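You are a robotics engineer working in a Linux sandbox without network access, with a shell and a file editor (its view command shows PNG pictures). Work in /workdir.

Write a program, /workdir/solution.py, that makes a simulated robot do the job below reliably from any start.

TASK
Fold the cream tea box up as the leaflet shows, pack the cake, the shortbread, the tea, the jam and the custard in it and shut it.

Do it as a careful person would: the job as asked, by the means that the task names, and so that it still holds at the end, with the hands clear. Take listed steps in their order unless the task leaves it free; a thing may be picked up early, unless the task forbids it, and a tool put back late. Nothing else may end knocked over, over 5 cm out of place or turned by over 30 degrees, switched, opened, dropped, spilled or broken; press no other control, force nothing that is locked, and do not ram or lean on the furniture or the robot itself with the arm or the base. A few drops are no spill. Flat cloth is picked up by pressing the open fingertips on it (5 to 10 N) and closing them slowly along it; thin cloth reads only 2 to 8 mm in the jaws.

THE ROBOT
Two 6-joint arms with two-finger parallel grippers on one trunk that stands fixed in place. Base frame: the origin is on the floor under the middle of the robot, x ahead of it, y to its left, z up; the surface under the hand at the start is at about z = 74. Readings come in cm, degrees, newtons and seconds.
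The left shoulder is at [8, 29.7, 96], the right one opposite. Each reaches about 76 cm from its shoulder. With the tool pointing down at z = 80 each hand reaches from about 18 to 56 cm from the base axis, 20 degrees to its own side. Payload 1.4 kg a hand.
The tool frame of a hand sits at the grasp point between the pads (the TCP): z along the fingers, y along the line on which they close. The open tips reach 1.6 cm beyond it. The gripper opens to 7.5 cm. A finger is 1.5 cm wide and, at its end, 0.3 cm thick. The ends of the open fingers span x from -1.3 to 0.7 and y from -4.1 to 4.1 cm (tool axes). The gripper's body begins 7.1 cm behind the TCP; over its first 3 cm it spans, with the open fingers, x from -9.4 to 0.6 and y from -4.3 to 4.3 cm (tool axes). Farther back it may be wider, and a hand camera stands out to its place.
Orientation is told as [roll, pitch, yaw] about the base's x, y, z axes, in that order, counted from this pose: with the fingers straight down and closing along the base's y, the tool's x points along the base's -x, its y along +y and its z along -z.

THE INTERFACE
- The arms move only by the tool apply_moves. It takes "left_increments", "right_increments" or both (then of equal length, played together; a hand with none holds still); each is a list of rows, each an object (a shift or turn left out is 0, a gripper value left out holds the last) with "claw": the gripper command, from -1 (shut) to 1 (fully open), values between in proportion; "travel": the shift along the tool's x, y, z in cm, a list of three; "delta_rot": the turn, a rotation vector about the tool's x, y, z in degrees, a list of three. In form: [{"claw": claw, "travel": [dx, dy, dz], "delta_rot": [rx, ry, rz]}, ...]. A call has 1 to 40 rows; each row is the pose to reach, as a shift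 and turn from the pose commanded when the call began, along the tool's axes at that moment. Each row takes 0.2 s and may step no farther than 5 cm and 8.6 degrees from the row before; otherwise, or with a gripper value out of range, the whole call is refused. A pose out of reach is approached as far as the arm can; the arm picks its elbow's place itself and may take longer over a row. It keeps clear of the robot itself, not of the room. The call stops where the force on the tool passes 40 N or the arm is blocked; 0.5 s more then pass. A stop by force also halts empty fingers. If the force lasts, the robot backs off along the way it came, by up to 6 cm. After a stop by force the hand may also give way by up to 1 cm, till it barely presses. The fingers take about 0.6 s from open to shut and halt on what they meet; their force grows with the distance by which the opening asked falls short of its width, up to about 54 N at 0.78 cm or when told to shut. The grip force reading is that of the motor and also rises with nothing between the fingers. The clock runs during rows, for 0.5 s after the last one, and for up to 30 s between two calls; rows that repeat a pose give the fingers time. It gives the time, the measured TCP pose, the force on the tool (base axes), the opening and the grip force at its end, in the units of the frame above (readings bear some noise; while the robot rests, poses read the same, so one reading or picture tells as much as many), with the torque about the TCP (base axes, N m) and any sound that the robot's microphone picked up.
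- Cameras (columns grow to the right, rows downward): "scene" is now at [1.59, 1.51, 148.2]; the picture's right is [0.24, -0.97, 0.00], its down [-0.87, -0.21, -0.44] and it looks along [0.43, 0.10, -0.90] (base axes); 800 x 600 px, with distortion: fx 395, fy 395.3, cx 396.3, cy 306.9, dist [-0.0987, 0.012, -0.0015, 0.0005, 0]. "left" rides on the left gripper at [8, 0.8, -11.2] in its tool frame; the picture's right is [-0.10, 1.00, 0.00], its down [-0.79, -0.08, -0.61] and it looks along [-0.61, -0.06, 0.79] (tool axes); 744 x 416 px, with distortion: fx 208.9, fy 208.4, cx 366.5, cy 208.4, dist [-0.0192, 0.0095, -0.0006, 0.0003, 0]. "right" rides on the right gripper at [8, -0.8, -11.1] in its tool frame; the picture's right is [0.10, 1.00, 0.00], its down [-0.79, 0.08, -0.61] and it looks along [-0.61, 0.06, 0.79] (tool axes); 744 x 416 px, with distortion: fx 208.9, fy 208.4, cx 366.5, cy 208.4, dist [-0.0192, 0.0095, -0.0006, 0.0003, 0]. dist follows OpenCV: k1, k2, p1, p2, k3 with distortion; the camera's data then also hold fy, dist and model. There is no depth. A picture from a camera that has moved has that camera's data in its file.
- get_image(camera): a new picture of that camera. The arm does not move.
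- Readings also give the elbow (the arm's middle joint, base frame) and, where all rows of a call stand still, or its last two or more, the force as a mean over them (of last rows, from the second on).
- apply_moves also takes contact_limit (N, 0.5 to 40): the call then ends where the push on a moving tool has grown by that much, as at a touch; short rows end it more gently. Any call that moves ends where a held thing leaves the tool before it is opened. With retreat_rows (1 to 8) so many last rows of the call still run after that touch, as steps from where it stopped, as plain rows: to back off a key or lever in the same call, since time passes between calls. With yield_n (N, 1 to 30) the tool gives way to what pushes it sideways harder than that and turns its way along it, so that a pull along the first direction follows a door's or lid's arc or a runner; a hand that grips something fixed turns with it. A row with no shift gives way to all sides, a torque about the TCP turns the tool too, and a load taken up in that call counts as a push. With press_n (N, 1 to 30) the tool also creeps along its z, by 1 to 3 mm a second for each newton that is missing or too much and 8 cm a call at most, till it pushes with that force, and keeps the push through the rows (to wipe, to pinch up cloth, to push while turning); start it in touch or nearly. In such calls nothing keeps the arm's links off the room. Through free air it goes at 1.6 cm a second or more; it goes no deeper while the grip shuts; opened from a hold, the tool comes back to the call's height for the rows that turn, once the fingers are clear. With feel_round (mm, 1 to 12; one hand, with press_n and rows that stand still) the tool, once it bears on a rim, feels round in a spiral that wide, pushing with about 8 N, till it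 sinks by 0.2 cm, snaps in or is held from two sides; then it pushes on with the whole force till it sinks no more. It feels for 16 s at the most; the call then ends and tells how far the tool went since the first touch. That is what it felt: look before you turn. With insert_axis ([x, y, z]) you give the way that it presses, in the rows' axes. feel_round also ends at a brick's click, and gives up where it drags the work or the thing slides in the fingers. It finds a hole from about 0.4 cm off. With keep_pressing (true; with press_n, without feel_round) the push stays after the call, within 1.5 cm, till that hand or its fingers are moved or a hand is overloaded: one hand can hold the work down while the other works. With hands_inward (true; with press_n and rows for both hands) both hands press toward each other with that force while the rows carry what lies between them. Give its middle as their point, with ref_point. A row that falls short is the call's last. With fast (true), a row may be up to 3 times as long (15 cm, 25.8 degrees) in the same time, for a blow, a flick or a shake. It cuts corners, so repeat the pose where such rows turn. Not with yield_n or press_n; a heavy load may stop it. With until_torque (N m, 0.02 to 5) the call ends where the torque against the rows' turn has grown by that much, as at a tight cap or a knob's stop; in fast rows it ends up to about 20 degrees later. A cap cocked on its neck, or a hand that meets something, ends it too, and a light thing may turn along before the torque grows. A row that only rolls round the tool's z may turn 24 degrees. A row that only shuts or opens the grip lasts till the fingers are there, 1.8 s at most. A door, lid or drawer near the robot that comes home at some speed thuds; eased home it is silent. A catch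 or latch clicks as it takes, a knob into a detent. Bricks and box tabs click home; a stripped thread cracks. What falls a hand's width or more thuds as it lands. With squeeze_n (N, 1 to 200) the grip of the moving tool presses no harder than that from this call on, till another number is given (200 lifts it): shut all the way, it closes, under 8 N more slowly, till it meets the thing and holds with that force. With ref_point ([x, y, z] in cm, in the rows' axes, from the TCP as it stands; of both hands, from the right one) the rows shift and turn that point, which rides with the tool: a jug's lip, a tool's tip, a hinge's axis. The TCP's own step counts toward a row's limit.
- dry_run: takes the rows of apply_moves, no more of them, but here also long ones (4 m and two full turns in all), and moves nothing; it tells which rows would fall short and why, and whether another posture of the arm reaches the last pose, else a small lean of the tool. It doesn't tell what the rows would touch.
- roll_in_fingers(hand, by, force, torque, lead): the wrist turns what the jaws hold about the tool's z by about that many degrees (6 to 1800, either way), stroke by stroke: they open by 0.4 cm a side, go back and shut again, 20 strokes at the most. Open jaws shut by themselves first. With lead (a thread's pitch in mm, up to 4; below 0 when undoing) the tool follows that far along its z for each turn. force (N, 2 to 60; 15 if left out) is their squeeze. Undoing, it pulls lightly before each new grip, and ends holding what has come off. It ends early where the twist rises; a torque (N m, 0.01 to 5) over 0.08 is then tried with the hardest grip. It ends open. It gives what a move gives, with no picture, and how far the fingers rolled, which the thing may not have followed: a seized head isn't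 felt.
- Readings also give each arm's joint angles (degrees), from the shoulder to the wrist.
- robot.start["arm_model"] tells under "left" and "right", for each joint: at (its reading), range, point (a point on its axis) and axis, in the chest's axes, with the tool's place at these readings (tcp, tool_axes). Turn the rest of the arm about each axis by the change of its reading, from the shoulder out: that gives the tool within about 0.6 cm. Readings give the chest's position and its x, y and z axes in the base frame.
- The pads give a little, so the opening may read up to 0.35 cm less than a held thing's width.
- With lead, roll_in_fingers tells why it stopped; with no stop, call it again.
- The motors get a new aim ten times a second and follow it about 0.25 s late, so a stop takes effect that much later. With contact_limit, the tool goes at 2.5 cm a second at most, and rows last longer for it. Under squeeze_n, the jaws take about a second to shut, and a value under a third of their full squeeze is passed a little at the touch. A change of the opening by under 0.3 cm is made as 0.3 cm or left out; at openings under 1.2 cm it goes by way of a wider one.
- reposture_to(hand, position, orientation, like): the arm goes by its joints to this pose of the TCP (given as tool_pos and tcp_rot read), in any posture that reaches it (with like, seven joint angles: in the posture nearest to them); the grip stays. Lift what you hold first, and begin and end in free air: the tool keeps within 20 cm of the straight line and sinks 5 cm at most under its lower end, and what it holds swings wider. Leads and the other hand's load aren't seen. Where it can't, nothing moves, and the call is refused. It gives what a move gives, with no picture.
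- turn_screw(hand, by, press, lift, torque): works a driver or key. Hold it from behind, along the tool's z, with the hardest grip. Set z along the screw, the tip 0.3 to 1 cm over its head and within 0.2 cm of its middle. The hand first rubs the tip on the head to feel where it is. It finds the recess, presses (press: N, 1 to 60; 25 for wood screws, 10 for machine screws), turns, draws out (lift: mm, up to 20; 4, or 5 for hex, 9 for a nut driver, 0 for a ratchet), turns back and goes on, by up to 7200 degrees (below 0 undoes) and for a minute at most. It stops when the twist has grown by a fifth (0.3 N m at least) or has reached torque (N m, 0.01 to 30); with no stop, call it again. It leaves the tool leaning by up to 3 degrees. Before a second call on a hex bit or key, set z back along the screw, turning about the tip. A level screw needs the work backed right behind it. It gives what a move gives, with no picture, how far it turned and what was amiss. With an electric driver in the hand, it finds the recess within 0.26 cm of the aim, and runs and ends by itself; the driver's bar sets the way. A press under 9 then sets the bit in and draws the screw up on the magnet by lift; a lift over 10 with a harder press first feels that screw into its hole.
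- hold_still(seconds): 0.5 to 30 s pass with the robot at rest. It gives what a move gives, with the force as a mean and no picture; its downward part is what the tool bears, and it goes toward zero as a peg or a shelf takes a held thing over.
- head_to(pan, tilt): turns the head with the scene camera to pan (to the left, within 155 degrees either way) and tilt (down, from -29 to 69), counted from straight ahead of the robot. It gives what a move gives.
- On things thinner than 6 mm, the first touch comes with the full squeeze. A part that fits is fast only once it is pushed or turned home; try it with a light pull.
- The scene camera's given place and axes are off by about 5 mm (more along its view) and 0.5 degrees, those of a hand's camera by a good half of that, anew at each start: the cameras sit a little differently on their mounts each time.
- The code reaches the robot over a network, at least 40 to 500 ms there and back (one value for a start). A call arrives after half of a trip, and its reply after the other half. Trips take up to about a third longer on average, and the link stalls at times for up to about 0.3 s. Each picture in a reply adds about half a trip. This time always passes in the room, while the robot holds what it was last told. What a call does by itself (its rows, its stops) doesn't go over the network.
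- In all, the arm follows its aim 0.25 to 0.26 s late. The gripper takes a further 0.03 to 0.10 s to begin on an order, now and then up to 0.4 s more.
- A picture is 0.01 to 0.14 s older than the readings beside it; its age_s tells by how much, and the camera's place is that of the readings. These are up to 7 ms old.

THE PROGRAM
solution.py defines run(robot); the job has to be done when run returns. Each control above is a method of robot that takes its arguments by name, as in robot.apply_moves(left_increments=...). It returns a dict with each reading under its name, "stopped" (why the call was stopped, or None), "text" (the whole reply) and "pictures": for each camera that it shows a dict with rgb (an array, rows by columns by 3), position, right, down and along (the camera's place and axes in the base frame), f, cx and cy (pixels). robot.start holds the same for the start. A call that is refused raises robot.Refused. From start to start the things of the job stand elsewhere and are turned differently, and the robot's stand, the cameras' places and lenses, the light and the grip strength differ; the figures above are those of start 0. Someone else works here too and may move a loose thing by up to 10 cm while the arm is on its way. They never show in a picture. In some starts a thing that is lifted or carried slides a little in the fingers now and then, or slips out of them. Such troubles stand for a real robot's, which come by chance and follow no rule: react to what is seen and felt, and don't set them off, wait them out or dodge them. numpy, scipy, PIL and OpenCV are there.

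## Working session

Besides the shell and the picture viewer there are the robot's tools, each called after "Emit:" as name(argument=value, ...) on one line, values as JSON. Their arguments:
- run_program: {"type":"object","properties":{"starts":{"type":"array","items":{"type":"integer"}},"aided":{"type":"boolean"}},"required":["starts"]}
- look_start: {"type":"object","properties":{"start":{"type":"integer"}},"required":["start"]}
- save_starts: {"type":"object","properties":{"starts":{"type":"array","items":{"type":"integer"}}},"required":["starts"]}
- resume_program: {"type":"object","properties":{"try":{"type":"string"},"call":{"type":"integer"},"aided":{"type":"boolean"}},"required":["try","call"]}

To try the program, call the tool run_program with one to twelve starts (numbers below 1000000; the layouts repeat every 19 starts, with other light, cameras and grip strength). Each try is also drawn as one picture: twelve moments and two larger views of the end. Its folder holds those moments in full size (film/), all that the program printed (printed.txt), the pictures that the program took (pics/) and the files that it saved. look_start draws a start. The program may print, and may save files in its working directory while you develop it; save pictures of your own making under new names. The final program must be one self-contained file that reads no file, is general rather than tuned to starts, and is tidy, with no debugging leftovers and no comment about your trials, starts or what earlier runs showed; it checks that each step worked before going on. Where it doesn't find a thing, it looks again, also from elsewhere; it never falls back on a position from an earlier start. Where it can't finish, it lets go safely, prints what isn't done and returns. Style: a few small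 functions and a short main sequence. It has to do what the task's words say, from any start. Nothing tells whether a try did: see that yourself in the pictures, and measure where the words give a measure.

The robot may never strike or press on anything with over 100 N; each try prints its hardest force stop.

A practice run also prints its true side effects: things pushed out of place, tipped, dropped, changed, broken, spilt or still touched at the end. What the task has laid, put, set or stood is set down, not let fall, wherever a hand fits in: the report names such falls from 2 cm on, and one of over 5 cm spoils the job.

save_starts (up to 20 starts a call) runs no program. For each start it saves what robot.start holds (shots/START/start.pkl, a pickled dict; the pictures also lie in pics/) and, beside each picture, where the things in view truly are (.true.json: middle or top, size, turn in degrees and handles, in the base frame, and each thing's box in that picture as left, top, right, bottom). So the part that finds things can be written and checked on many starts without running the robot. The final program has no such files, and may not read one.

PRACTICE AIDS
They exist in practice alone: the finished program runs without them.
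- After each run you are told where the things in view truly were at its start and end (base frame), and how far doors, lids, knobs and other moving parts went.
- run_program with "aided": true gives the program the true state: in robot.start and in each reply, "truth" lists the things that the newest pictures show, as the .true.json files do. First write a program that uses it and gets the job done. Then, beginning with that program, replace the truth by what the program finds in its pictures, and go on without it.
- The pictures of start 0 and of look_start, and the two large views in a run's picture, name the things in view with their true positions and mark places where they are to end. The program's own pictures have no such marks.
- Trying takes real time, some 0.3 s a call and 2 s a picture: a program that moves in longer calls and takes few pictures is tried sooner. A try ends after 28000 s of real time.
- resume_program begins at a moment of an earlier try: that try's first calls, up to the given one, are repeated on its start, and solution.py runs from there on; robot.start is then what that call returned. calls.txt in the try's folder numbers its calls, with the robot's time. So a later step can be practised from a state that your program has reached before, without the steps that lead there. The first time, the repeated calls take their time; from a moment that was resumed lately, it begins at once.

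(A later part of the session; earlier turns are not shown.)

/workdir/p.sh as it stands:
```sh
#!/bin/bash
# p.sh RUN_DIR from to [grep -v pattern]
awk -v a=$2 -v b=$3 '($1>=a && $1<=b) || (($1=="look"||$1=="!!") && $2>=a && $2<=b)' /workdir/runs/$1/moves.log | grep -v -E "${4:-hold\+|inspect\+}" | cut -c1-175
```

Emit:
run_program(starts=[19,20,23,12,13,14,15,16], aided=true)

```text
start 19: the program ran to its end; ended at 255 s after 170 calls; force stops 0; side effects: none; picture: runs/076_start19/film.png
truly, at the start (base frame, cm): cream tea box middle [34.6, -9.9, 74.1], turned -153.0 degrees; cake middle [31.2, 29.9, 75.2], turned 89.0 degrees; cream tea box inside top [34.7, -10.1, 74.3], turned -153.0 degrees; shortbread middle [32.8, 17.8, 75.0], turned 20.0 degrees; tea middle [40.6, 28.5, 74.9], turned -159.0 degrees; jam middle [34.2, 39.2, 75.0], turned -42.0 degrees; custard middle [20.8, 15.1, 75.2], turned -172.0 degrees; cream tea box front wall middle [29.7, -0.3, 74.1], turned to -0.0 degrees (shut 90.0, open 0.0); cream tea box wall top middle [28.3, 2.4, 74.1], turned to -0.0 degrees (shut 90.0, open 0.0); cream tea box inner wall middle [27.0, 5.0, 74.1], turned to -0.0 degrees (shut 90.0, open 0.0); cream tea box right front ear middle [18.8, -6.0, 74.1], turned to -0.0 degrees (shut 90.0, open 0.0); cream tea box right side middle [23.7, -15.5, 74.1], turned to 0.0 degrees (shut 90.0, open 0.0); cream tea box left front ear middle [40.7, 5.2, 74.1], turned to -0.0 degrees (shut 90.0, open 0.0); cream tea box left side middle [45.6, -4.3, 74.1], turned to 0.0 degrees (shut 90.0, open 0.0); cream tea box back wall middle [39.6, -19.6, 74.1], turned to -0.0 degrees (shut 90.0, open 0.0); cream tea box right back ear middle [28.6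, -25.1, 74.1], turned to 0.0 degrees (shut 90.0, open 0.0)
truly, at the end (base frame, cm): cream tea box middle [34.6, -9.9, 74.1], turned -153.0 degrees; cake middle [31.2, 29.9, 75.2], turned 89.0 degrees; cream tea box inside top [34.7, -10.1, 74.3], turned -153.0 degrees; shortbread middle [32.8, 17.8, 75.0], turned 20.0 degrees; tea middle [40.6, 28.5, 74.9], turned -159.0 degrees; jam middle [34.2, 39.2, 75.0], turned -42.0 degrees; custard middle [20.8, 15.1, 75.2], turned -172.0 degrees; cream tea box right lid wing middle [34.4, -34.2, 74.1], turned to 0.0 degrees (shut 90.0, open 0.0); cream tea box right back ear middle [28.6, -25.1, 74.1], turned to 0.0 degrees (shut 90.0, open 0.0); cream tea box lid flap middle [48.7, -37.5, 74.1], turned to 0.0 degrees (shut 90.0, open 0.0); cream tea box lid middle [44.2, -28.8, 74.1], turned to 0.0 degrees (shut 90.0, open 0.0); cream tea box right side middle [23.7, -15.5, 74.1], turned to 0.0 degrees (shut 90.0, open 0.0); cream tea box back wall middle [39.6, -19.6, 74.1], turned to -0.0 degrees (shut 90.0, open 0.0)
truly, parts that move: cream tea box front wall turns from 90 (shut) to 0 (open) degrees: -0 at the start, -0 to -0 on the way, -0 at the end; cream tea box wall top turns from 90 (shut) to 0 (open) degrees: -0 at the start, -0 to -0 on the way, -0 at the end; cream tea box inner wall turns from 90 (shut) to 0 (open) degrees: -0 at the start, -0 to -0 on the way, -0 at the end; cream tea box right front ear turns from 90 (shut) to 0 (open) degrees: -0 at the start, -0 to -0 on the way, -0 at the end; cream tea box right side turns from 90 (shut) to 0 (open) degrees: 0 at the start, 0 to 0 on the way, 0 at the end; cream tea box left front ear turns from 90 (shut) to 0 (open) degrees: -0 at the start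, -0 to -0 on the way, -0 at the end; cream tea box left side turns from 90 (shut) to 0 (open) degrees: 0 at the start, 0 to 0 on the way, 0 at the end; cream tea box back wall turns from 90 (shut) to 0 (open) degrees: -0 at the start, -0 to -0 on the way, -0 at the end
Stopped while trying to set the custard aside: the custard is not where it was seen
Stopped while trying to set the custard aside: the custard is not where it was seen
Stopped while trying to set the custard aside: the custard is not where it was seen
Stopped while trying to set the custard aside: the custard is not where it was seen
Stopped while trying to set the custard aside: the custard is not where it was seen
Gave up: could not set the custard aside. Not done: get ready, fold tray, crease lid, pack, shut

start 20: the program ran to its end; ended at 1602 s after 878 calls; force stops 1, the hardest at 40 N; side effects: none; picture: runs/076_start20/film.png
truly, at the start (base frame, cm): cream tea box middle [33.1, -22.9, 74.1], turned 177.0 degrees; cake middle [52.2, -2.5, 75.2], turned -24.0 degrees; cream tea box inside top [33.1, -23.1, 74.3], turned 177.0 degrees; shortbread middle [36.6, 24.0, 75.0], turned -44.0 degrees; tea middle [21.9, 7.5, 74.9], turned -141.0 degrees; jam middle [31.8, 7.8, 75.0], turned -10.0 degrees; custard middle [41.8, 1.2, 75.2], turned -22.0 degrees; cream tea box front wall middle [33.6, -12.1, 74.1], turned to -0.0 degrees (shut 90.0, open 0.0); cream tea box inner wall middle [33.9, -6.2, 74.1], turned to -0.0 degrees (shut 90.0, open 0.0); cream tea box wall top middle [33.8, -9.1, 74.1], turned to -0.0 degrees (shut 90.0, open 0.0); cream tea box right front ear middle [21.3, -11.6, 74.1], turned to -0.0 degrees (shut 90.0, open 0.0); cream tea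 box right side middle [20.8, -22.3, 74.1], turned to 0.0 degrees (shut 90.0, open 0.0); cream tea box left front ear middle [45.9, -12.8, 74.1], turned to -0.0 degrees (shut 90.0, open 0.0); cream tea box left side middle [45.4, -23.5, 74.1], turned to 0.0 degrees (shut 90.0, open 0.0); cream tea box back wall middle [32.5, -33.7, 74.1], turned to -0.0 degrees (shut 90.0, open 0.0); cream tea box right back ear middle [20.3, -33.1, 74.1], turned to 0.0 degrees (shut 90.0, open 0.0)
truly, at the end (base frame, cm): cream tea box middle [35.5, 2.0, 74.1], turned -180.0 degrees; cream tea box right front ear middle [28.7, 9.9, 76.8], turned to 89.6 degrees (shut 90.0, open 0.0); cream tea box wall top middle [35.4, 9.9, 79.5], turned to 89.7 degrees (shut 90.0, open 0.0); cream tea box front wall middle [35.4, 10.2, 76.8], turned to 89.5 degrees (shut 90.0, open 0.0); leaflet middle [63.4, -38.6, 87.3], turned -88.0 degrees; cream tea box inner wall middle [35.4, 9.5, 76.8], turned to 89.6 degrees (shut 90.0, open 0.0); cream tea box lid flap middle [35.4, 9.1, 77.4], turned to 87.9 degrees (shut 90.0, open 0.0)
truly, parts that move: cream tea box front wall turns from 90 (shut) to 0 (open) degrees: -0 at the start, -0.1 to 90.5 on the way, 89.5 at the end; cream tea box inner wall turns from 90 (shut) to 0 (open) degrees: -0 at the start, -1.3 to 110 on the way, 89.6 at the end; cream tea box wall top turns from 90 (shut) to 0 (open) degrees: -0 at the start, -0 to 98.3 on the way, 89.7 at the end; cream tea box right front ear turns from 90 (shut) to 0 (open) degrees: -0 at the start, -30.7 to 153.3 on the way, 89.6 at the end; cream tea box right side turns from 90 (shut) to 0 (open) degrees: 0 at the start, 0 to 148.8 on the way, 89.4 at the end; cream tea box left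 front ear turns from 90 (shut) to 0 (open) degrees: -0 at the start, -71.7 to 158.1 on the way, 89.6 at the end; cream tea box left side turns from 90 (shut) to 0 (open) degrees: 0 at the start, 0 to 160.4 on the way, 91.4 at the end; cream tea box back wall turns from 90 (shut) to 0 (open) degrees: -0 at the start, -1.5 to 90.7 on the way, 87.6 at the end
Stopped while trying to fold the left side: stopped in row 5 (right hand): the force on the tool passed its limit at 40 N (the readings are from after the stop); the commanded pose is now the measured one
Stopped while rolling the front wall over: the two walls are not together between the fingers
Stopped while rolling the front wall over: the inner wall is caught on the ears
The box is folded, packed and shut.

start 23: the program ran to its end; ended at 1543 s after 729 calls; force stops 1, the hardest at 40 N; side effects: none; picture: runs/076_start23/film.png
truly, at the start (base frame, cm): cream tea box middle [32.5, -9.1, 74.1], turned 147.0 degrees; cake middle [25.2, 30.5, 75.2], turned -166.0 degrees; cream tea box inside top [32.4, -9.2, 74.3], turned 147.0 degrees; shortbread middle [46.8, 20.2, 75.0], turned 110.0 degrees; tea middle [25.9, 16.0, 74.9], turned 123.0 degrees; jam middle [38.4, 17.5, 75.0], turned 0.0 degrees; custard middle [43.0, 36.0, 75.2], turned 102.0 degrees; cream tea box right side middle [22.2, -2.3, 74.1], turned to 0.0 degrees (shut 90.0, open 0.0); cream tea box right front ear middle [28.1, 6.7, 74.1], turned to -0.0 degrees (shut 90.0, open 0.0); cream tea box front wall middle [38.4, 0.0, 74.1], turned to -0.0 degrees (shut 90.0, open 0.0); cream tea box wall top middle [40.1, 2.5, 74.1], turned to -0.0 degrees (shut 90.0, open 0.0); cream tea box right back ear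 middle [16.3, -11.4, 74.1], turned to 0.0 degrees (shut 90.0, open 0.0); cream tea box inner wall middle [41.7, 5.0, 74.1], turned to -0.0 degrees (shut 90.0, open 0.0); cream tea box back wall middle [26.6, -18.1, 74.1], turned to -0.0 degrees (shut 90.0, open 0.0); cream tea box left side middle [42.8, -15.8, 74.1], turned to 0.0 degrees (shut 90.0, open 0.0); cream tea box left front ear middle [48.7, -6.8, 74.1], turned to -0.0 degrees (shut 90.0, open 0.0)
truly, at the end (base frame, cm): cream tea box middle [35.5, 0.3, 74.1], turned 176.0 degrees; cake middle [29.7, 28.7, 75.2], turned 160.0 degrees; cream tea box inside top [35.5, 0.1, 74.3], turned 176.0 degrees; shortbread middle [46.8, 20.2, 75.0], turned 110.0 degrees; tea middle [28.5, 24.3, 74.9], turned 148.0 degrees; jam middle [30.4, 37.8, 75.0], turned 36.0 degrees; custard middle [43.0, 36.0, 75.2], turned 102.0 degrees; cream tea box lid flap middle [33.6, -28.1, 82.5], turned to 54.1 degrees (shut 90.0, open 0.0); cream tea box right lid wing middle [25.2, -19.3, 80.1], turned to 97.8 degrees (shut 90.0, open 0.0); cream tea box lid middle [34.1, -20.2, 78.1], turned to -0.6 degrees (shut 90.0, open 0.0); cream tea box left lid wing middle [42.9, -20.5, 80.1], turned to 102.1 degrees (shut 90.0, open 0.0); cream tea box wall top middle [36.0, 8.1, 79.5], turned to 89.3 degrees (shut 90.0, open 0.0); cream tea box front wall middle [36.0, 8.5, 76.8], turned to 89.5 degrees (shut 90.0, open 0.0); cream tea box inner wall middle [36.0, 7.7, 76.9], turned to 89.9 degrees (shut 90.0, open 0.0)
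truly, parts that move: cream tea box right side turns from 90 (shut) to 0 (open) degrees: 0 at the start, 0 to 148.4 on the way, 89.2 at the end; cream tea box right front ear turns from 90 (shut) to 0 (open) degrees: -0 at the start, -29 to 148.1 on the way, 89.6 at the end; cream tea box front wall turns from 90 (shut) to 0 (open) degrees: -0 at the start, -0.1 to 90.5 on the way, 89.5 at the end; cream tea box wall top turns from 90 (shut) to 0 (open) degrees: -0 at the start, -0 to 98.2 on the way, 89.3 at the end; cream tea box right back ear turns from 90 (shut) to 0 (open) degrees: 0 at the start, -29.5 to 165.3 on the way, 98.3 at the end; cream tea box inner wall turns from 90 (shut) to 0 (open) degrees: -0 at the start, -0.8 to 109.1 on the way, 89.9 at the end; cream tea box back wall turns from 90 (shut) to 0 (open) degrees: -0 at the start, -1.5 to 53.5 on the way, 18.1 at the end; cream tea box left side turns from 90 (shut) to 0 (open) degrees: 0 at the start, 0 to 159.9 on the way, 91.4 at the end
Stopped while trying to set the tea aside: the tea did not get there
Stopped while rolling the front wall over: the two walls are not together between the fingers
Stopped while trying to pack the cake: the cake did not get there
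Stopped while trying to pack the cake: the cake did not get there
Stopped while trying to pack the cake: stopped in row 1 (left hand): the force on the tool passed its limit at 40 N (the readings are from after the stop); the commanded pose is now the measured one
Stopped while trying to pack the cake: the cake did not get there
Stopped while trying to pack the cake: the cake did not get there
Stopped while trying to pack the cake: the cake did not get there
Gave up: could not pack the cake. Not done: pack, shut

start 12: the program ran to its end; ended at 1364 s after 730 calls; force stops 0; side effects: none; picture: runs/076_start12/film.png
truly, at the start (base frame, cm): cream tea box middle [35.7, -11.5, 74.1], turned -174.0 degrees; cake middle [28.0, 19.8, 75.2], turned 87.0 degrees; cream tea box inside top [35.8, -11.6, 74.3], turned -174.0 degrees; shortbread middle [48.1, 17.0, 75.0], turned 75.0 degrees; tea middle [39.1, 18.6, 74.9], turned -14.0 degrees; jam middle [27.2, 11.1, 75.0], turned -2.0 degrees; custard middle [57.2, 1.7, 75.2], turned -178.0 degrees; cream tea box right lid wing middle [26.8, -34.0, 74.1], turned to 0.0 degrees (shut 90.0, open 0.0); cream tea box inner wall middle [34.0, 5.2, 74.1], turned to -0.0 degrees (shut 90.0, open 0.0); cream tea box lid flap middle [38.9, -42.3, 74.1], turned to 0.0 degrees (shut 90.0, open 0.0); cream tea box lid middle [37.9, -32.5, 74.1], turned to 0.0 degrees (shut 90.0, open 0.0); cream tea box wall top middle [34.3, 2.3, 74.1], turned to -0.0 degrees (shut 90.0, open 0.0); cream tea box front wall middle [34.6, -0.7, 74.1], turned to -0.0 degrees (shut 90.0, open 0.0); cream tea box right back ear middle [24.6, -23.4, 74.1], turned to 0.0 degrees (shut 90.0, open 0.0); cream tea box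 left front ear middle [46.9, 0.5, 74.1], turned to -0.0 degrees (shut 90.0, open 0.0); cream tea box back wall middle [36.9, -22.2, 74.1], turned to -0.0 degrees (shut 90.0, open 0.0)
truly, at the end (base frame, cm): cream tea box inside top [35.4, 0.1, 74.3], turned 178.0 degrees; cream tea box wall top middle [35.7, 8.2, 79.5], turned to 90.0 degrees (shut 90.0, open 0.0); cream tea box front wall middle [35.7, 8.5, 76.8], turned to 89.5 degrees (shut 90.0, open 0.0); cream tea box inner wall middle [35.6, 7.8, 76.8], turned to 89.3 degrees (shut 90.0, open 0.0)
truly, parts that move: cream tea box right lid wing turns from 90 (shut) to 0 (open) degrees: 0 at the start, 0 to 158.5 on the way, 94.2 at the end; cream tea box inner wall turns from 90 (shut) to 0 (open) degrees: -0 at the start, -0.7 to 109 on the way, 89.3 at the end; cream tea box lid flap turns from 90 (shut) to 0 (open) degrees: 0 at the start, 0 to 122 on the way, 85.1 at the end; cream tea box lid turns from 90 (shut) to 0 (open) degrees: 0 at the start, -0.6 to 94.7 on the way, 94.7 at the end; cream tea box wall top turns from 90 (shut) to 0 (open) degrees: -0 at the start, -0 to 98.3 on the way, 90 at the end; cream tea box front wall turns from 90 (shut) to 0 (open) degrees: -0 at the start, -0.1 to 90.5 on the way, 89.5 at the end; cream tea box right back ear turns from 90 (shut) to 0 (open) degrees: 0 at the start, -40.7 to 168.7 on the way, 89.7 at the end; cream tea box left front ear turns from 90 (shut) to 0 (open) degrees: -0 at the start, -24.9 to 158.2 on the way, 89.6 at the end
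The box is folded, packed and shut.

start 13: the program ran to its end; ended at 1358 s after 738 calls; force stops 0; side effects: none; picture: runs/076_start13/film.png
truly, at the start (base frame, cm): cream tea box middle [41.0, -4.9, 74.1], turned -149.0 degrees; cake middle [55.2, 13.0, 75.2], turned -178.0 degrees; cream tea box inside top [41.1, -5.0, 74.3], turned -149.0 degrees; shortbread middle [64.5, 20.8, 75.0], turned 15.0 degrees; tea middle [34.1, 24.0, 74.9], turned 130.0 degrees; jam middle [47.1, 27.6, 75.0], turned 160.0 degrees; custard middle [48.7, 35.7, 75.2], turned 73.0 degrees; cream tea box right front ear middle [24.9, -2.0, 74.1], turned to -0.0 degrees (shut 90.0, open 0.0); cream tea box right side middle [30.4, -11.2, 74.1], turned to 0.0 degrees (shut 90.0, open 0.0); cream tea box front wall middle [35.4, 4.4, 74.1], turned to -0.0 degrees (shut 90.0, open 0.0); cream tea box wall top middle [33.8, 6.9, 74.1], turned to -0.0 degrees (shut 90.0, open 0.0); cream tea box inner wall middle [32.3, 9.5, 74.1], turned to -0.0 degrees (shut 90.0, open 0.0); cream tea box left front ear middle [45.9, 10.7, 74.1], turned to -0.0 degrees (shut 90.0, open 0.0); cream tea box right back ear middle [36.0, -20.4, 74.1], turned to 0.0 degrees (shut 90.0, open 0.0); cream tea box back wall middle [46.6, -14.1, 74.1], turned to -0.0 degrees (shut 90.0, open 0.0); cream tea box left side middle [51.5, 1.5, 74.1], turned to 0.0 degrees (shut 90.0, open 0.0)
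truly, at the end (base frame, cm): cream tea box inside top [36.7, 1.0, 74.3], turned -180.0 degrees; cream tea box right front ear middle [29.9, 8.9, 76.8], turned to 89.6 degrees (shut 90.0, open 0.0); cream tea box wall top middle [36.7, 9.0, 79.5], turned to 89.2 degrees (shut 90.0, open 0.0); cream tea box front wall middle [36.7, 9.3, 76.8], turned to 89.5 degrees (shut 90.0, open 0.0)
truly, parts that move: cream tea box right front ear turns from 90 (shut) to 0 (open) degrees: -0 at the start, -26.9 to 155.3 on the way, 89.6 at the end; cream tea box right side turns from 90 (shut) to 0 (open) degrees: 0 at the start, 0 to 147.3 on the way, 89.5 at the end; cream tea box front wall turns from 90 (shut) to 0 (open) degrees: -0 at the start, -0.1 to 90.5 on the way, 89.5 at the end; cream tea box wall top turns from 90 (shut) to 0 (open) degrees: -0 at the start, -0 to 98.3 on the way, 89.2 at the end; cream tea box inner wall turns from 90 (shut) to 0 (open) degrees: -0 at the start, -1 to 106.7 on the way, 90 at the end; cream tea box left front ear turns from 90 (shut) to 0 (open) degrees: -0 at the start, -34.7 to 159.7 on the way, 89.6 at the end; cream tea box right back ear turns from 90 (shut) to 0 (open) degrees: 0 at the start, -27.3 to 164.6 on the way, 90.8 at the end; cream tea box back wall turns from 90 (shut) to 0 (open) degrees: -0 at the start, -1.5 to 90.7 on the way, 88.8 at the end
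The box is folded, packed and shut.

start 14: the program ran to its end; ended at 1522 s after 794 calls; force stops 1, the hardest at 40 N; side effects: cake was let fall 4 cm into its place; picture: runs/076_start14/film.png
truly, at the start (base frame, cm): cream tea box middle [31.5, -12.4, 74.1], turned 175.0 degrees; cake middle [48.8, 9.8, 75.2], turned -103.0 degrees; cream tea box inside top [31.5, -12.6, 74.3], turned 175.0 degrees; shortbread middle [46.7, 30.6, 75.0], turned -154.0 degrees; tea middle [25.9, 15.7, 74.9], turned 72.0 degrees; jam middle [35.7, 18.8, 75.0], turned 156.0 degrees; custard middle [32.5, 31.4, 75.2], turned 44.0 degrees; cream tea box right side middle [19.3, -11.4, 74.1], turned to 0.0 degrees (shut 90.0, open 0.0); cream tea box front wall middle [32.5, -1.6, 74.1], turned to -0.0 degrees (shut 90.0, open 0.0); cream tea box right front ear middle [20.2, -0.7, 74.1], turned to -0.0 degrees (shut 90.0, open 0.0); cream tea box wall top middle [32.7, 1.3, 74.1], turned to -0.0 degrees (shut 90.0, open 0.0); cream tea box inner wall middle [33.0, 4.3, 74.1], turned to -0.0 degrees (shut 90.0, open 0.0); cream tea box back wall middle [30.6, -23.2, 74.1], turned to -0.0 degrees (shut 90.0, open 0.0); cream tea box right back ear middle [18.4, -22.1, 74.1], turned to 0.0 degrees (shut 90.0, open 0.0); cream tea box left side middle [43.8, -13.5, 74.1], turned to 0.0 degrees (shut 90.0, open 0.0); cream tea box left front ear middle [44.7, -2.8, 74.1], turned to -0.0 degrees (shut 90.0, open 0.0)
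truly, at the end (base frame, cm): cream tea box middle [36.8, 0.8, 74.1], turned 179.0 degrees; cream tea box wall top middle [36.9, 8.6, 79.5], turned to 89.4 degrees (shut 90.0, open 0.0); cream tea box front wall middle [36.9, 9.0, 76.8], turned to 89.5 degrees (shut 90.0, open 0.0)
truly, parts that move: cream tea box right side turns from 90 (shut) to 0 (open) degrees: 0 at the start, 0 to 149.5 on the way, 89.5 at the end; cream tea box front wall turns from 90 (shut) to 0 (open) degrees: -0 at the start, -0.1 to 90.6 on the way, 89.5 at the end; cream tea box right front ear turns from 90 (shut) to 0 (open) degrees: -0 at the start, -33.7 to 153.6 on the way, 89.6 at the end; cream tea box wall top turns from 90 (shut) to 0 (open) degrees: -0 at the start, -0 to 98.2 on the way, 89.4 at the end; cream tea box inner wall turns from 90 (shut) to 0 (open) degrees: -0 at the start, -1 to 105.8 on the way, 89.8 at the end; cream tea box back wall turns from 90 (shut) to 0 (open) degrees: -0 at the start, -1.5 to 90.7 on the way, 87.6 at the end; cream tea box right back ear turns from 90 (shut) to 0 (open) degrees: 0 at the start, -34.1 to 163 on the way, 90.2 at the end; cream tea box left side turns from 90 (shut) to 0 (open) degrees: 0 at the start, 0 to 160.7 on the way, 91.4 at the end
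Stopped while trying to fold the left side: stopped in row 5 (right hand): the force on the tool passed its limit at 40 N (the readings are from after the stop); the commanded pose is now the measured one
Stopped while trying to pack the cake: the cake did not get there
The box is folded, packed and shut.

start 15: the program crashed; ended at 1 s after 1 calls; force stops 0; side effects: none; picture: runs/076_start15/film.png
truly, at the start (base frame, cm): cream tea box middle [36.2, -4.6, 74.1], turned 163.0 degrees; cake middle [41.8, 20.6, 75.2], turned 94.0 degrees; cream tea box inside top [36.2, -4.8, 74.3], turned 163.0 degrees; shortbread middle [23.2, 19.6, 75.0], turned 3.0 degrees; tea middle [52.8, 18.1, 74.9], turned -52.0 degrees; jam middle [59.9, 24.1, 75.0], turned -89.0 degrees; custard middle [36.7, 29.9, 75.2], turned -42.0 degrees; cream tea box right side middle [24.4, -1.1, 74.1], turned to 0.0 degrees (shut 90.0, open 0.0); cream tea box right back ear middle [21.3, -11.4, 74.1], turned to 0.0 degrees (shut 90.0, open 0.0); cream tea box back wall middle [33.1, -15.0, 74.1], turned to -0.0 degrees (shut 90.0, open 0.0); cream tea box right front ear middle [27.5, 9.2, 74.1], turned to -0.0 degrees (shut 90.0, open 0.0); cream tea box front wall middle [39.3, 5.8, 74.1], turned to -0.0 degrees (shut 90.0, open 0.0); cream tea box right lid wing middle [19.3, -21.9, 74.1], turned to 0.0 degrees (shut 90.0, open 0.0); cream tea box lid middle [30.2, -24.8, 74.1], turned to 0.0 degrees (shut 90.0, open 0.0); cream tea box wall top middle [40.2, 8.6, 74.1], turned to -0.0 degrees (shut 90.0, open 0.0); cream tea box left side middle [48.0, -8.1, 74.1], turned to 0.0 degrees (shut 90.0, open 0.0)
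truly, at the end (base frame, cm): cream tea box middle [36.2, -4.6, 74.1], turned 163.0 degrees; cake middle [41.8, 20.6, 75.2], turned 94.0 degrees; cream tea box inside top [36.2, -4.8, 74.3], turned 163.0 degrees; shortbread middle [23.2, 19.6, 75.0], turned 3.0 degrees; tea middle [52.8, 18.1, 74.9], turned -52.0 degrees; jam middle [59.9, 24.1, 75.0], turned -89.0 degrees; custard middle [36.7, 29.9, 75.2], turned -42.0 degrees; cream tea box right side middle [24.4, -1.1, 74.1], turned to 0.0 degrees (shut 90.0, open 0.0); cream tea box right back ear middle [21.3, -11.4, 74.1], turned to 0.0 degrees (shut 90.0, open 0.0); cream tea box back wall middle [33.1, -15.0, 74.1], turned to -0.0 degrees (shut 90.0, open 0.0); cream tea box right front ear middle [27.5, 9.2, 74.1], turned to -0.0 degrees (shut 90.0, open 0.0); cream tea box front wall middle [39.3, 5.8, 74.1], turned to -0.0 degrees (shut 90.0, open 0.0); cream tea box right lid wing middle [19.3, -21.9, 74.1], turned to 0.0 degrees (shut 90.0, open 0.0); cream tea box lid middle [30.2, -24.8, 74.1], turned to 0.0 degrees (shut 90.0, open 0.0); cream tea box wall top middle [40.2, 8.6, 74.1], turned to -0.0 degrees (shut 90.0, open 0.0); cream tea box left side middle [48.0, -8.1, 74.1], turned to 0.0 degrees (shut 90.0, open 0.0)
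truly, parts that move: cream tea box right side turns from 90 (shut) to 0 (open) degrees: 0 at the start, 0 to 0 on the way, 0 at the end; cream tea box right back ear turns from 90 (shut) to 0 (open) degrees: 0 at the start, 0 to 0 on the way, 0 at the end; cream tea box back wall turns from 90 (shut) to 0 (open) degrees: -0 at the start, -0 to -0 on the way, -0 at the end; cream tea box right front ear turns from 90 (shut) to 0 (open) degrees: -0 at the start, -0 to -0 on the way, -0 at the end; cream tea box front wall turns from 90 (shut) to 0 (open) degrees: -0 at the start, -0 to -0 on the way, -0 at the end; cream tea box right lid wing turns from 90 (shut) to 0 (open) degrees: 0 at the start, 0 to 0 on the way, 0 at the end; cream tea box lid turns from 90 (shut) to 0 (open) degrees: 0 at the start, 0 to 0 on the way, 0 at the end; cream tea box wall top turns from 90 (shut) to 0 (open) degrees: -0 at the start, -0 to -0 on the way, -0 at the end
Traceback (most recent call last):
  File "solution.py", line 1937, in run
    try: _run(robot)
         ~~~~^^^^^^^
  File "solution.py", line 1798, in run
    steps[0](rig)
    ~~~~~~~~^^^^^
  File "solution.py", line 1334, in get_ready
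    find_box(rig)
    ~~~~~~~~^^^^^
  File "solution.py", line 1925, in g
    try: return f(rig, *a, **k)
                ~^^^^^^^^^^^^^^
  File "solution.py", line 1014, in find_box
    park(rig, *rig.hands)
    ~~~~^^^^^^^^^^^^^^^^^
  File "solution.py", line 1925, in g
    try: return f(rig, *a, **k)
                ~^^^^^^^^^^^^^^
  File "solution.py", line 971, in park
    rig.go(hand, PARK[hand.side]._replace(opening=hand.opening), 18)
    ~~~~~~^^^^^^^^^^^^^^^^^^^^^^^^^^^^^^^^^^^^^^^^^^^^^^^^^^^^^^^^^^
  File "solution.py", line 924, in go
    self.rise(hand, height)
    ~~~~~~~~~^^^^^^^^^^^^^^
  File "solution.py", line 919, in rise
    self.move(hand, [hand.aimed(), hand.raised(hand.aimed(), height)])
    ~~~~~~~~~^^^^^^^^^^^^^^^^^^^^^^^^^^^^^^^^^^^^^^^^^^^^^^^^^^^^^^^^^
  File "solution.py", line 1902, in move
    finally: tips(rig, hand, where())
             ~~~~^^^^^^^^^^^^^^^^^^^^
  File "solution.py", line 1863, in tips
    log(CALLS[0], tag, hand.side[0], 'aim', (a.point - o) @ B, 'tips', *[(hand.where([0, k * w / 2, 1.6]) - o) @ B for k in ((1, -1) if w > .5 else (0,))], 'F', (hand.reading('wrist_force') @ B).round(), 'w', w, hand.reading('gripper_force'), '|', *changes())
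                                                                                                                                                                                                                                                         ~~~~~~~^^
  File "solution.py", line 1850, in changes
    if tang(n) is not None and abs(tang(n) - LAST.get(n, 0)) > (.4 if n in FRONT and tang('inner') > 80 else 1.5): out += [f'{ab(n)}:{tang(n):.0f}']; LAST[n] = tang(n)
                                                                                     ^^^^^^^^^^^^^^^^^^
TypeError: '>' not supported between instances of 'NoneType' and 'int'

start 16: the program ran to its end; ended at 1449 s after 812 calls; force stops 0; side effects: none; picture: runs/076_start16/film.png
truly, at the start (base frame, cm): cream tea box middle [28.1, -14.9, 74.1], turned 174.0 degrees; cake middle [54.6, 18.5, 75.2], turned 78.0 degrees; cream tea box inside top [28.1, -15.1, 74.3], turned 174.0 degrees; shortbread middle [38.5, 10.9, 75.0], turned -24.0 degrees; tea middle [22.0, 13.4, 74.9], turned -13.0 degrees; jam middle [34.5, 18.1, 75.0], turned -138.0 degrees; custard middle [32.5, 29.8, 75.2], turned 160.0 degrees; cream tea box front wall middle [29.3, -4.2, 74.1], turned to -0.0 degrees (shut 90.0, open 0.0); cream tea box wall top middle [29.6, -1.2, 74.1], turned to -0.0 degrees (shut 90.0, open 0.0); cream tea box left front ear middle [41.5, -5.6, 74.1], turned to -0.0 degrees (shut 90.0, open 0.0); cream tea box inner wall middle [29.9, 1.7, 74.1], turned to -0.0 degrees (shut 90.0, open 0.0); cream tea box left side middle [40.4, -16.3, 74.1], turned to 0.0 degrees (shut 90.0, open 0.0); cream tea box right front ear middle [17.1, -2.9, 74.1], turned to -0.0 degrees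 (shut 90.0, open 0.0); cream tea box right side middle [15.9, -13.6, 74.1], turned to -0.0 degrees (shut 90.0, open 0.0); cream tea box back wall middle [26.9, -25.7, 74.1], turned to -0.0 degrees (shut 90.0, open 0.0); cream tea box left back ear middle [39.2, -27.0, 74.1], turned to 0.0 degrees (shut 90.0, open 0.0)
truly, at the end (base frame, cm): cream tea box middle [36.8, 1.2, 74.1], turned 177.0 degrees; cream tea box wall top middle [37.2, 9.1, 79.5], turned to 88.3 degrees (shut 90.0, open 0.0); cream tea box front wall middle [37.2, 9.4, 76.8], turned to 89.5 degrees (shut 90.0, open 0.0); cream tea box lid flap middle [37.1, 8.2, 77.7], turned to 88.8 degrees (shut 90.0, open 0.0); cream tea box inner wall middle [37.2, 8.7, 76.9], turned to 90.9 degrees (shut 90.0, open 0.0)
truly, parts that move: cream tea box front wall turns from 90 (shut) to 0 (open) degrees: -0 at the start, -0.1 to 90.5 on the way, 89.5 at the end; cream tea box wall top turns from 90 (shut) to 0 (open) degrees: -0 at the start, -0 to 97.8 on the way, 88.3 at the end; cream tea box left front ear turns from 90 (shut) to 0 (open) degrees: -0 at the start, -23.4 to 158.1 on the way, 89.6 at the end; cream tea box inner wall turns from 90 (shut) to 0 (open) degrees: -0 at the start, -1.3 to 109.1 on the way, 90.9 at the end; cream tea box left side turns from 90 (shut) to 0 (open) degrees: 0 at the start, 0 to 146.2 on the way, 89.1 at the end; cream tea box right front ear turns from 90 (shut) to 0 (open) degrees: -0 at the start, -29.3 to 149.7 on the way, 89.6 at the end; cream tea box right side turns from 90 (shut) to 0 (open) degrees: -0 at the start, -0 to 148.5 on the way, 89.8 at the end; cream tea box back wall turns from 90 (shut) to 0 (open) degrees: -0 at the start, -1.4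 to 90.8 on the way, 87.5 at the end
Stopped while rolling the front wall over: the two walls are not together between the fingers
The box is folded, packed and shut.
```

```bash
cd /workdir; export OMP_NUM_THREADS=1; sed -i "s/if n in FRONT and tang('inner') > 80/if n in FRONT and (tang('inner') or 0) > 80/" src/dev.py; python3 s.py 76 | cut -c1-170; ./p.sh 076_start14 600 720 'hold\+|inspect\+|park' | grep -B22 -A32 -m1 'left the tool' | cut -c1-150
```

```text
== 076_start12 end 730 t1364 real 1839 cpu 104 [35.4 0.
 #6 slide the box into place c82: [35.9 -11.5 0.] | [35.9 -11.5 0.]
 #14 lift_front_edge c134: top:4/2 | top:6/3 | top:7/6
 #16 fold the left side c171: LS:15?/14 LFE:0/0 LBE:0/-1 | LS:26?/24 LFE:0/0 LBE:0/-2 | LS:88?/90 LFE:-11/-15 LBE:-11/-12
 #18 fold the right side c229: RS:14/14 RFE:1/1 RBE:0?/-0 | RS:20/21 RFE:1/1 RBE:0?/-0 | RS:90/88 RFE:-20/-18 RBE:-20?/-19
 #24 lock the front wall c360: front:50/46 top:28/25 inner:4/18 | front:90/89 top:80/85 inner:99/57 | front:90/89 top:90/79 inner:89/101
 #29 fold the right wing c468: RW:13/14 | RW:19/21 | RW:95/92
 #42 shut the lid c688: back:87/87 lid:90/90 LBE:90/98 | back:88/87 lid:95/95 LBE:90/98
     >> The box is folded, packed and shut.
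== 076_start13 end 738 t1358 real 1857 cpu 83 [36.7 1.2
 #6 slide the box into place c72: [38.2 -9.9 7.] | [37.6 -10.4 2.] | [37.6 -10.4 2.]
 #14 lift_front_edge c145: top:4/1 | top:4/2 | top:5/3
 #24 lock the front wall c344: front:50/51 top:28/19 inner:4/5 | front:90/90 top:78/79 inner:101/101 | front:90/89 top:89/79 inner:90/101
 #26 slide the box into place c399: [39.6 -2. 1.] | [39.8 -0.7 2.]
 #27 fold the flap c433: flap:1?/1 | flap:18?/19 | flap:53?/56
 #29 fold the right wing c473: RW:6/8 | RW:18/20 | RW:96/96
 #31 fold the left wing c538: LW:6?/8 | LW:21?/16 | LW:95?/98
 #42 shut the lid c704: back:89/89 lid:93/92
     >> The box is folded, packed and shut.
== 076_start14 end 794 t1522 real 2023 cpu 90 [36.8 0.8
 #6 slide the box into place c87: [36.6 -10.8 -2.] | [36.6 -10.8 -2.]
 #14 lift_front_edge c139: top:4/3 | top:4/2 | top:7/7
 #16 fold the left side c198: LS:0?/-0 LFE:0?/0 LBE:0/-1 | LS:9?/8 LFE:0/0 LBE:0/-2 | LS:21?/17 LFE:0/0 LBE:0/-1 | LS:96?/99 LFE:-41/-45 LBE:-41/-40
      !! 206 pry+11 stopped in row 5 (right hand): the force on the tool passed its limit at 40 N
     >> Stopped while trying to fold the left side: stopped in row 5 (right hand): the force on the tool passed its limit at 40 N (the readings are from af
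 #18 fold the right side c273: RS:14/14 RFE:1/1 RBE:0?/-0 | RS:19/20 RFE:1/1 RBE:0?/-0 | RS:89/89 RFE:-16/-16 RBE:-17?/-17
 #24 lock the front wall c401: front:50/51 top:26/19 inner:6/12 | front:90/89 top:81/79 inner:98/101 | front:90/89 top:90/79 inner:90/101
 #31 fold the left wing c560: LW:10?/12 | LW:22?/27 | LW:94?/98
 #36 pack cake c621: [36.7 0.3 -1.]
     >> Stopped while trying to pack the cake: the cake did not get there
 #42 shut the lid c753: back:88/87 lid:91/91
     >> The box is folded, packed and shut.
== 076_start15 []
== 076_start16 end 812 t1449 real 1998 cpu 87 [36.8 1.2
 #6 slide the box into place c89: [35.4 -11.7 -5.] | [36.8 -11.6 -1.] | [36.8 -11.6 -1.]
 #14 lift_front_edge c166: top:5/1 | top:4/6
 #16 fold the left side c197: LS:6?/6 LFE:0/0 LBE:0/-1 | LS:18?/16 LFE:0/-0 LBE:0/-2 | LS:87?/91 LFE:-10/-15 LBE:-10/-11
 #18 fold the right side c264: RS:10/12 RFE:1/1 RBE:0?/-1 | RS:18/19 RFE:1/1 RBE:0?/-1 | RS:89/89 RFE:-14/-14 RBE:-14?/-15
 #24 lock the front wall c390: front:50/50 top:19/29 inner:9/25 | front:50/48 top:14/17 inner:8/11 | front:90/89 top:80/83 inner:99/55 | front:90/90 top:88/79 inner:91/10
     >> Stopped while rolling the front wall over: the two walls are not together between the fingers
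 #27 fold the flap c490: flap:6/8 | flap:18/18 | flap:53/57
 #29 fold the right wing c532: RW:8/11 | RW:18/20 | RW:97/94
 #31 fold the left wing c600: LW:8?/11 | LW:15?/15 | LW:96/99
 #42 shut the lid c774: back:88/87 lid:91/91 LBE:89/99
     >> The box is folded, packed and shut.
== 076_start19 end 170 t255 real 246 cpu 14 [34.6 -9.9 
 #5 set the custard aside c25: 
     >> Stopped while trying to set the custard aside: the custard is not where it was seen
     >> Gave up: could not set the custard aside. Not done: get ready, fold tray, crease lid, pack, shut
== 076_start20 end 878 t1602 real 2179 cpu 100 [35.5 2.
 #6 slide the box into place c119: [35.8 -11.9 1.] | [35.8 -11.9 1.]
 #14 lift_front_edge c167: top:2/-0 | top:2/-0 | top:3/0
 #16 fold the left side c205: LS:0?/0 LFE:0?/0 LBE:0/-1 | LS:9?/9 LFE:0/0 LBE:0/-1 | LS:18?/15 LFE:0/0 LBE:0/-1 | LS:96?/98 LFE:-40/-45 LBE:-40/-40
      !! 213 pry+11 stopped in row 5 (right hand): the force on the tool passed its limit at 40 N
     >> Stopped while trying to fold the left side: stopped in row 5 (right hand): the force on the tool passed its limit at 40 N (the readings are from af
 #18 fold the right side c288: RS:13/13 RFE:1/1 RBE:0?/-1 | RS:19/20 RFE:1/1 RBE:0?/-1 | RS:89/89 RFE:-15/-15 RBE:-15?/-16
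 #24 lock the front wall c414: front:50/51 top:26/16 inner:3/9 | front:55/88 top:55/2 inner:60/-2 | front:19/19 top:56/67 inner:60/48 | front:44/44 top:56/69 inner:59/48 
     >> Stopped while rolling the front wall over: the two walls are not together between the fingers
     >> Stopped while rolling the front wall over: the inner wall is caught on the ears
 #26 slide the box into place c534: [38.3 -1.7 1.] | [38.6 -0.4 2.]
 #29 fold the right wing c599: RW:10/13 | RW:19/21 | RW:96/94
 #31 fold the left wing c669: LW:6?/10 | LW:19?/16 | LW:93?/96
 #42 shut the lid c840: back:88/87 lid:92/92
     >> The box is folded, packed and shut.
== 076_start23 end 729 t1542 real 2006 cpu 77 [35.5 0.3
 #5 set the tea aside c42: 
     >> Stopped while trying to set the tea aside: the tea did not get there
 #6 slide the box into place c82: [35. -11.7 -8.] | [35.7 -11.5 -2.] | [35.7 -11.5 -2.]
 #14 lift_front_edge c160: top:5/2 | top:6/8
 #18 fold the right side c236: RS:13/14 RFE:1/1 RBE:0?/-1 | RS:16/16 RFE:1/1 RBE:0?/-1 | RS:89/89 RFE:-14/-14 RBE:-14/-15
 #24 lock the front wall c364: front:50/51 top:23/19 inner:8/12 | front:90/89 top:78/79 inner:101/101 | front:90/89 top:89/78 inner:90/101
     >> Stopped while rolling the front wall over: the two walls are not together between the fingers
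 #31 fold the left wing c537: LW:3?/5 | LW:18?/16 | LW:102/104
 #36 pack cake c606: [35.5 0.3 -4.] | [35.5 0.3 -4.] | [35.5 0.3 -4.] | [35.5 0.3 -4.] | [35.5 0.3 -4.] | [35.5 0.3 -4.]
     >> Stopped while trying to pack the cake: the cake did not get there
      !! 656 pick+14 stopped in row 1 (left hand): the force on the tool passed its limit at 40 N
     >> Stopped while trying to pack the cake: stopped in row 1 (left hand): the force on the tool passed its limit at 40 N (the readings are from after th
     >> Gave up: could not pack the cake. Not done: pack, shut
600 crease_over+25 r aim [9.2 -24.3 8.2] tips [7.9 -24.2 8.6] [10.9 -24.2 8.6] F [-1. 0. -2.] w 2.98 0.1 | LW:94
 look 603 0.86 [37. -0.3 0.] err [-0.9 -0.4 -0.8] LW:94?/98
610 lift_lid+11 r aim [0. -30.3 2.3] tips [-0.1 -28.8 3.3] [-0.1 -31.9 1.1] F [1. -0. 1.] w 3.87 0.1 |
611 lift_lid+12 r aim [0. -30.3 2.3] tips [0. -29.8 2.4] F [-1. -1. 5.] w 0.26 20.4 | flap:52
612 lift_lid+13 r aim [0. -16. 21.] tips [0.4 -16. 20.8] F [-5. -6. -3.] w 0.26 21.1 | back:52 lid:13 flap:50
613 lift_lid+14 r aim [-0. -29.9 13.2] tips [0.8 -28.5 13.8] [0.8 -31.4 12.8] F [0. 2. -2.] w 3.04 0.0 | back:16 flap:53
 look 616 0.73 [36.8 0.2 -1.] err [-0.9 -0.3 -0.3] back:16/15 lid:13?/1
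 look 621 0.82 [36.7 0.3 -1.] err [-0.8 -0.4 -0.3]
625 pick+13 l aim [1.5 24. 4.] tips [2.4 27.7 4.1] [1.1 20.3 4.1] F [-4. 1. 1.] w 7.49 0.0 | lid:-1
626 pick+13 l aim [1.5 24. 4.] tips [2.2 27.7 4.1] [0.8 20.3 4.1] F [-1. -0. 2.] w 7.49 0.2 |
627 pick+14 l aim [1.5 24. 2.] tips [1.8 27.8 2.] [0.5 20.5 2.] F [1. -0. 3.] w 7.49 0.0 |
628 pick+14 l aim [1.5 24. 0.5] tips [2.1 27.7 0.5] [0.7 20.4 0.5] F [-0. 0. 3.] w 7.49 0.0 |
629 pick+16 l aim [1.5 24. 0.5] tips [1.8 25.9 0.4] [1.1 22.1 0.4] F [0. -0. 4.] w 3.9 6.7 |
630 put+5 l aim [1.5 24. 7.5] tips [2.3 25.8 7.2] [1.6 22. 7.2] F [0. 0. -4.] w 3.9 6.6 | cak [38.7 24. 81.9] tilt1
 !! 631 put+5 stopped in row 9 (left hand): the held thing left the tool
633 put+5 l aim [3.7 -3.3 7.2] tips [3.9 -2.9 7.] F [-6. 6. -1.] w 0.0 0.0 | cak [42.4 1.8 75.5] 
634 put+5 l aim [3.7 -3.3 7.2] tips [3.8 -3.1 7.3] F [-6. 4. -0.] w 0.0 0.0 |
635 let_go+7 l aim [2.3 -1.9 12.] tips [2.4 -1. 11.6] [2.4 -2.5 11.6] F [9. -6. 2.] w 1.5 0.0 |
636 let_go+7 r aim [-12.9 -48.3 24.] tips [-13.2 -46. 24.2] [-13.1 -50.5 24.3] F [1. -1. 1.] w 4.54 0.1 |
 look 642 0.83 [36.7 0.3 -1.] err [-0.8 -0.4 -0.4]
644 pick+4 l aim [5.8 1.4 5.1] tips [6.3 4.1 5.4] [6. -1.1 4.8] F [-5. 3. 0.] w 5.31 0.1 |
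645 pick+4 l aim [5.8 1.4 5.1] tips [6.2 3.8 5.4] [5.8 -1.4 4.9] F [-6. 4. 0.] w 5.31 0.0 |
646 pick+4 l aim [5.8 1.4 5.1] tips [5.9 4. 5.4] [5.6 -1.3 4.9] F [-5. 4. 1.] w 5.31 0.0 |
649 pick+13 l aim [5.6 1.1 4.7] tips [5.7 3.5 4.9] [5.6 -1.8 4.6] F [-4. 3. 0.] w 5.31 0.0 |
650 pick+13 l aim [5.6 1.1 4.7] tips [5.7 3.7 4.9] [5.6 -1.6 4.6] F [-2. 1. 2.] w 5.31 0.0 |
651 pick+14 l aim [5.6 1.1 2.7] tips [5.3 4.1 2.6] [5.2 -1.2 2.2] F [-1. 0. 2.] w 5.31 0.2 |
652 pick+14 l aim [5.6 1.1 1.2] tips [5.7 3.8 1.3] [5.6 -1.5 1.] F [0. -0. 2.] w 5.31 0.0 |
653 pick+16 l aim [5.6 1.1 1.2] tips [5.8 2.9 1.2] [5.7 -1. 1.] F [0. 1. 4.] w 3.94 6.0 | cak [42.4 1.4 75.5] 
654 put+5 l aim [5.6 1.1 7.5] tips [6.1 2.7 7.3] [6. -1.2 7.2] F [0. -0. -4.] w 3.94 6.0 | cak [42.6 1.1 81.5] 
656 put+5 l aim [3.9 -3.3 7.6] tips [3.8 -1.1 7.5] [3.8 -5. 7.3] F [1. -1. 0.] w 3.94 6.6 | cak [40.2 -2.9 81.8] tilt1
657 put+5 l aim [3.9 -3.3 7.6] tips [3.7 -1. 7.5] [3.8 -4.9 7.3] F [-1. -0. -1.] w 3.94 6.0 |
658 put+5 l aim [3.9 -3.3 7.6] tips [4. -1.4 7.8] [4.1 -5.4 7.6] F [-2. 1. -2.] w 3.94 7.1 | cak [40.5 -3.2 82.1] 
659 put+5 l aim [3.9 -3.3 7.6] tips [3.8 -1.4 7.6] [3.9 -5.3 7.4] F [3. -4. -1.] w 3.94 7.0 |
660 put+5 l aim [3.9 -3.3 3.6] tips [3.6 -1.1 3.8] [3.7 -5. 3.5] F [-0. -1. 0.] w 3.94 6.2 | cak [40.2 -2.8 78.1] tilt1
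661 put+5 l aim [3.9 -3.3 1.9] tips [3.9 -1.3 2.] [4. -5.3 1.8] F [1. -1. 1.] w 3.94 5.7 | cak [40.5 -3. 76.3] 
662 put+5 l aim [3.9 -3.3 1.] tips [4. -1.5 1.1] [4.1 -5.4 0.9] F [0. 0. 2.] w 3.94 6.3 | cak [40.6 -3.2 75.5] 
663 put+10 l aim [3.9 -3.3 1.1] tips [4.1 -1.1 1.1] [4.2 -5.9 0.9] F [-1. 1. 1.] w 4.86 0.2 |
664 put+11 l aim [3.9 -3.3 8.3] tips [4.2 -1.2 7.9] [4.2 -6. 7.7] F [0. 0. -2.] w 4.86 0.0 |
668 pick+4 l aim [9.3 30.5 4.3] tips [8.1 33.9 4.3] [11.3 27.2 4.3] F [-5. -0. 1.] w 7.46 0.1 |
669 pick+4 l aim [9.3 30.5 4.3] tips [7.9 33.9 4.4] [11.1 27.2 4.4] F [-2. -1. 1.] w 7.46 0.1 |
672 pick+13 l aim [9.6 30.5 4.] tips [8.3 33.8 4.] [11.7 27.1 4.] F [-6. -1. 0.] w 7.46 0.1 |
673 pick+13 l aim [9.6 30.5 4.] tips [8.1 33.7 3.9] [11.5 27.1 4.] F [2. -1. 1.] w 7.46 0.1 |
674 pick+14 l aim [9.6 30.5 2.] tips [7.8 33.9 2.] [11.2 27.2 2.] F [-0. 0. 2.] w 7.46 0.2 |
675 pick+14 l aim [9.6 30.5 0.5] tips [8. 33.9 0.5] [11.4 27.2 0.4] F [-0. -0. 3.] w 7.46 0.0 |
676 pick+16 l aim [9.6 30.5 0.5] tips [8.9 32. 0.2] [10.5 28.9 0.2] F [-1. 1. 3.] w 3.55 5.0 |
677 put+5 l aim [9.6 30.5 7.5] tips [9.1 32.1 7.5] [10.7 29. 7.4] F [0. -0. -2.] w 3.55 5.3 | sho [46.9 30.5 82.] 
679 put+5 l aim [-4. -3.3 7.] tips [-3.7 -1.3 6.8] [-3.6 -4.8 6.8] F [-1. -1. 2.] w 3.55 5.1 | sho [33.1 -2.7 81.5] 
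```

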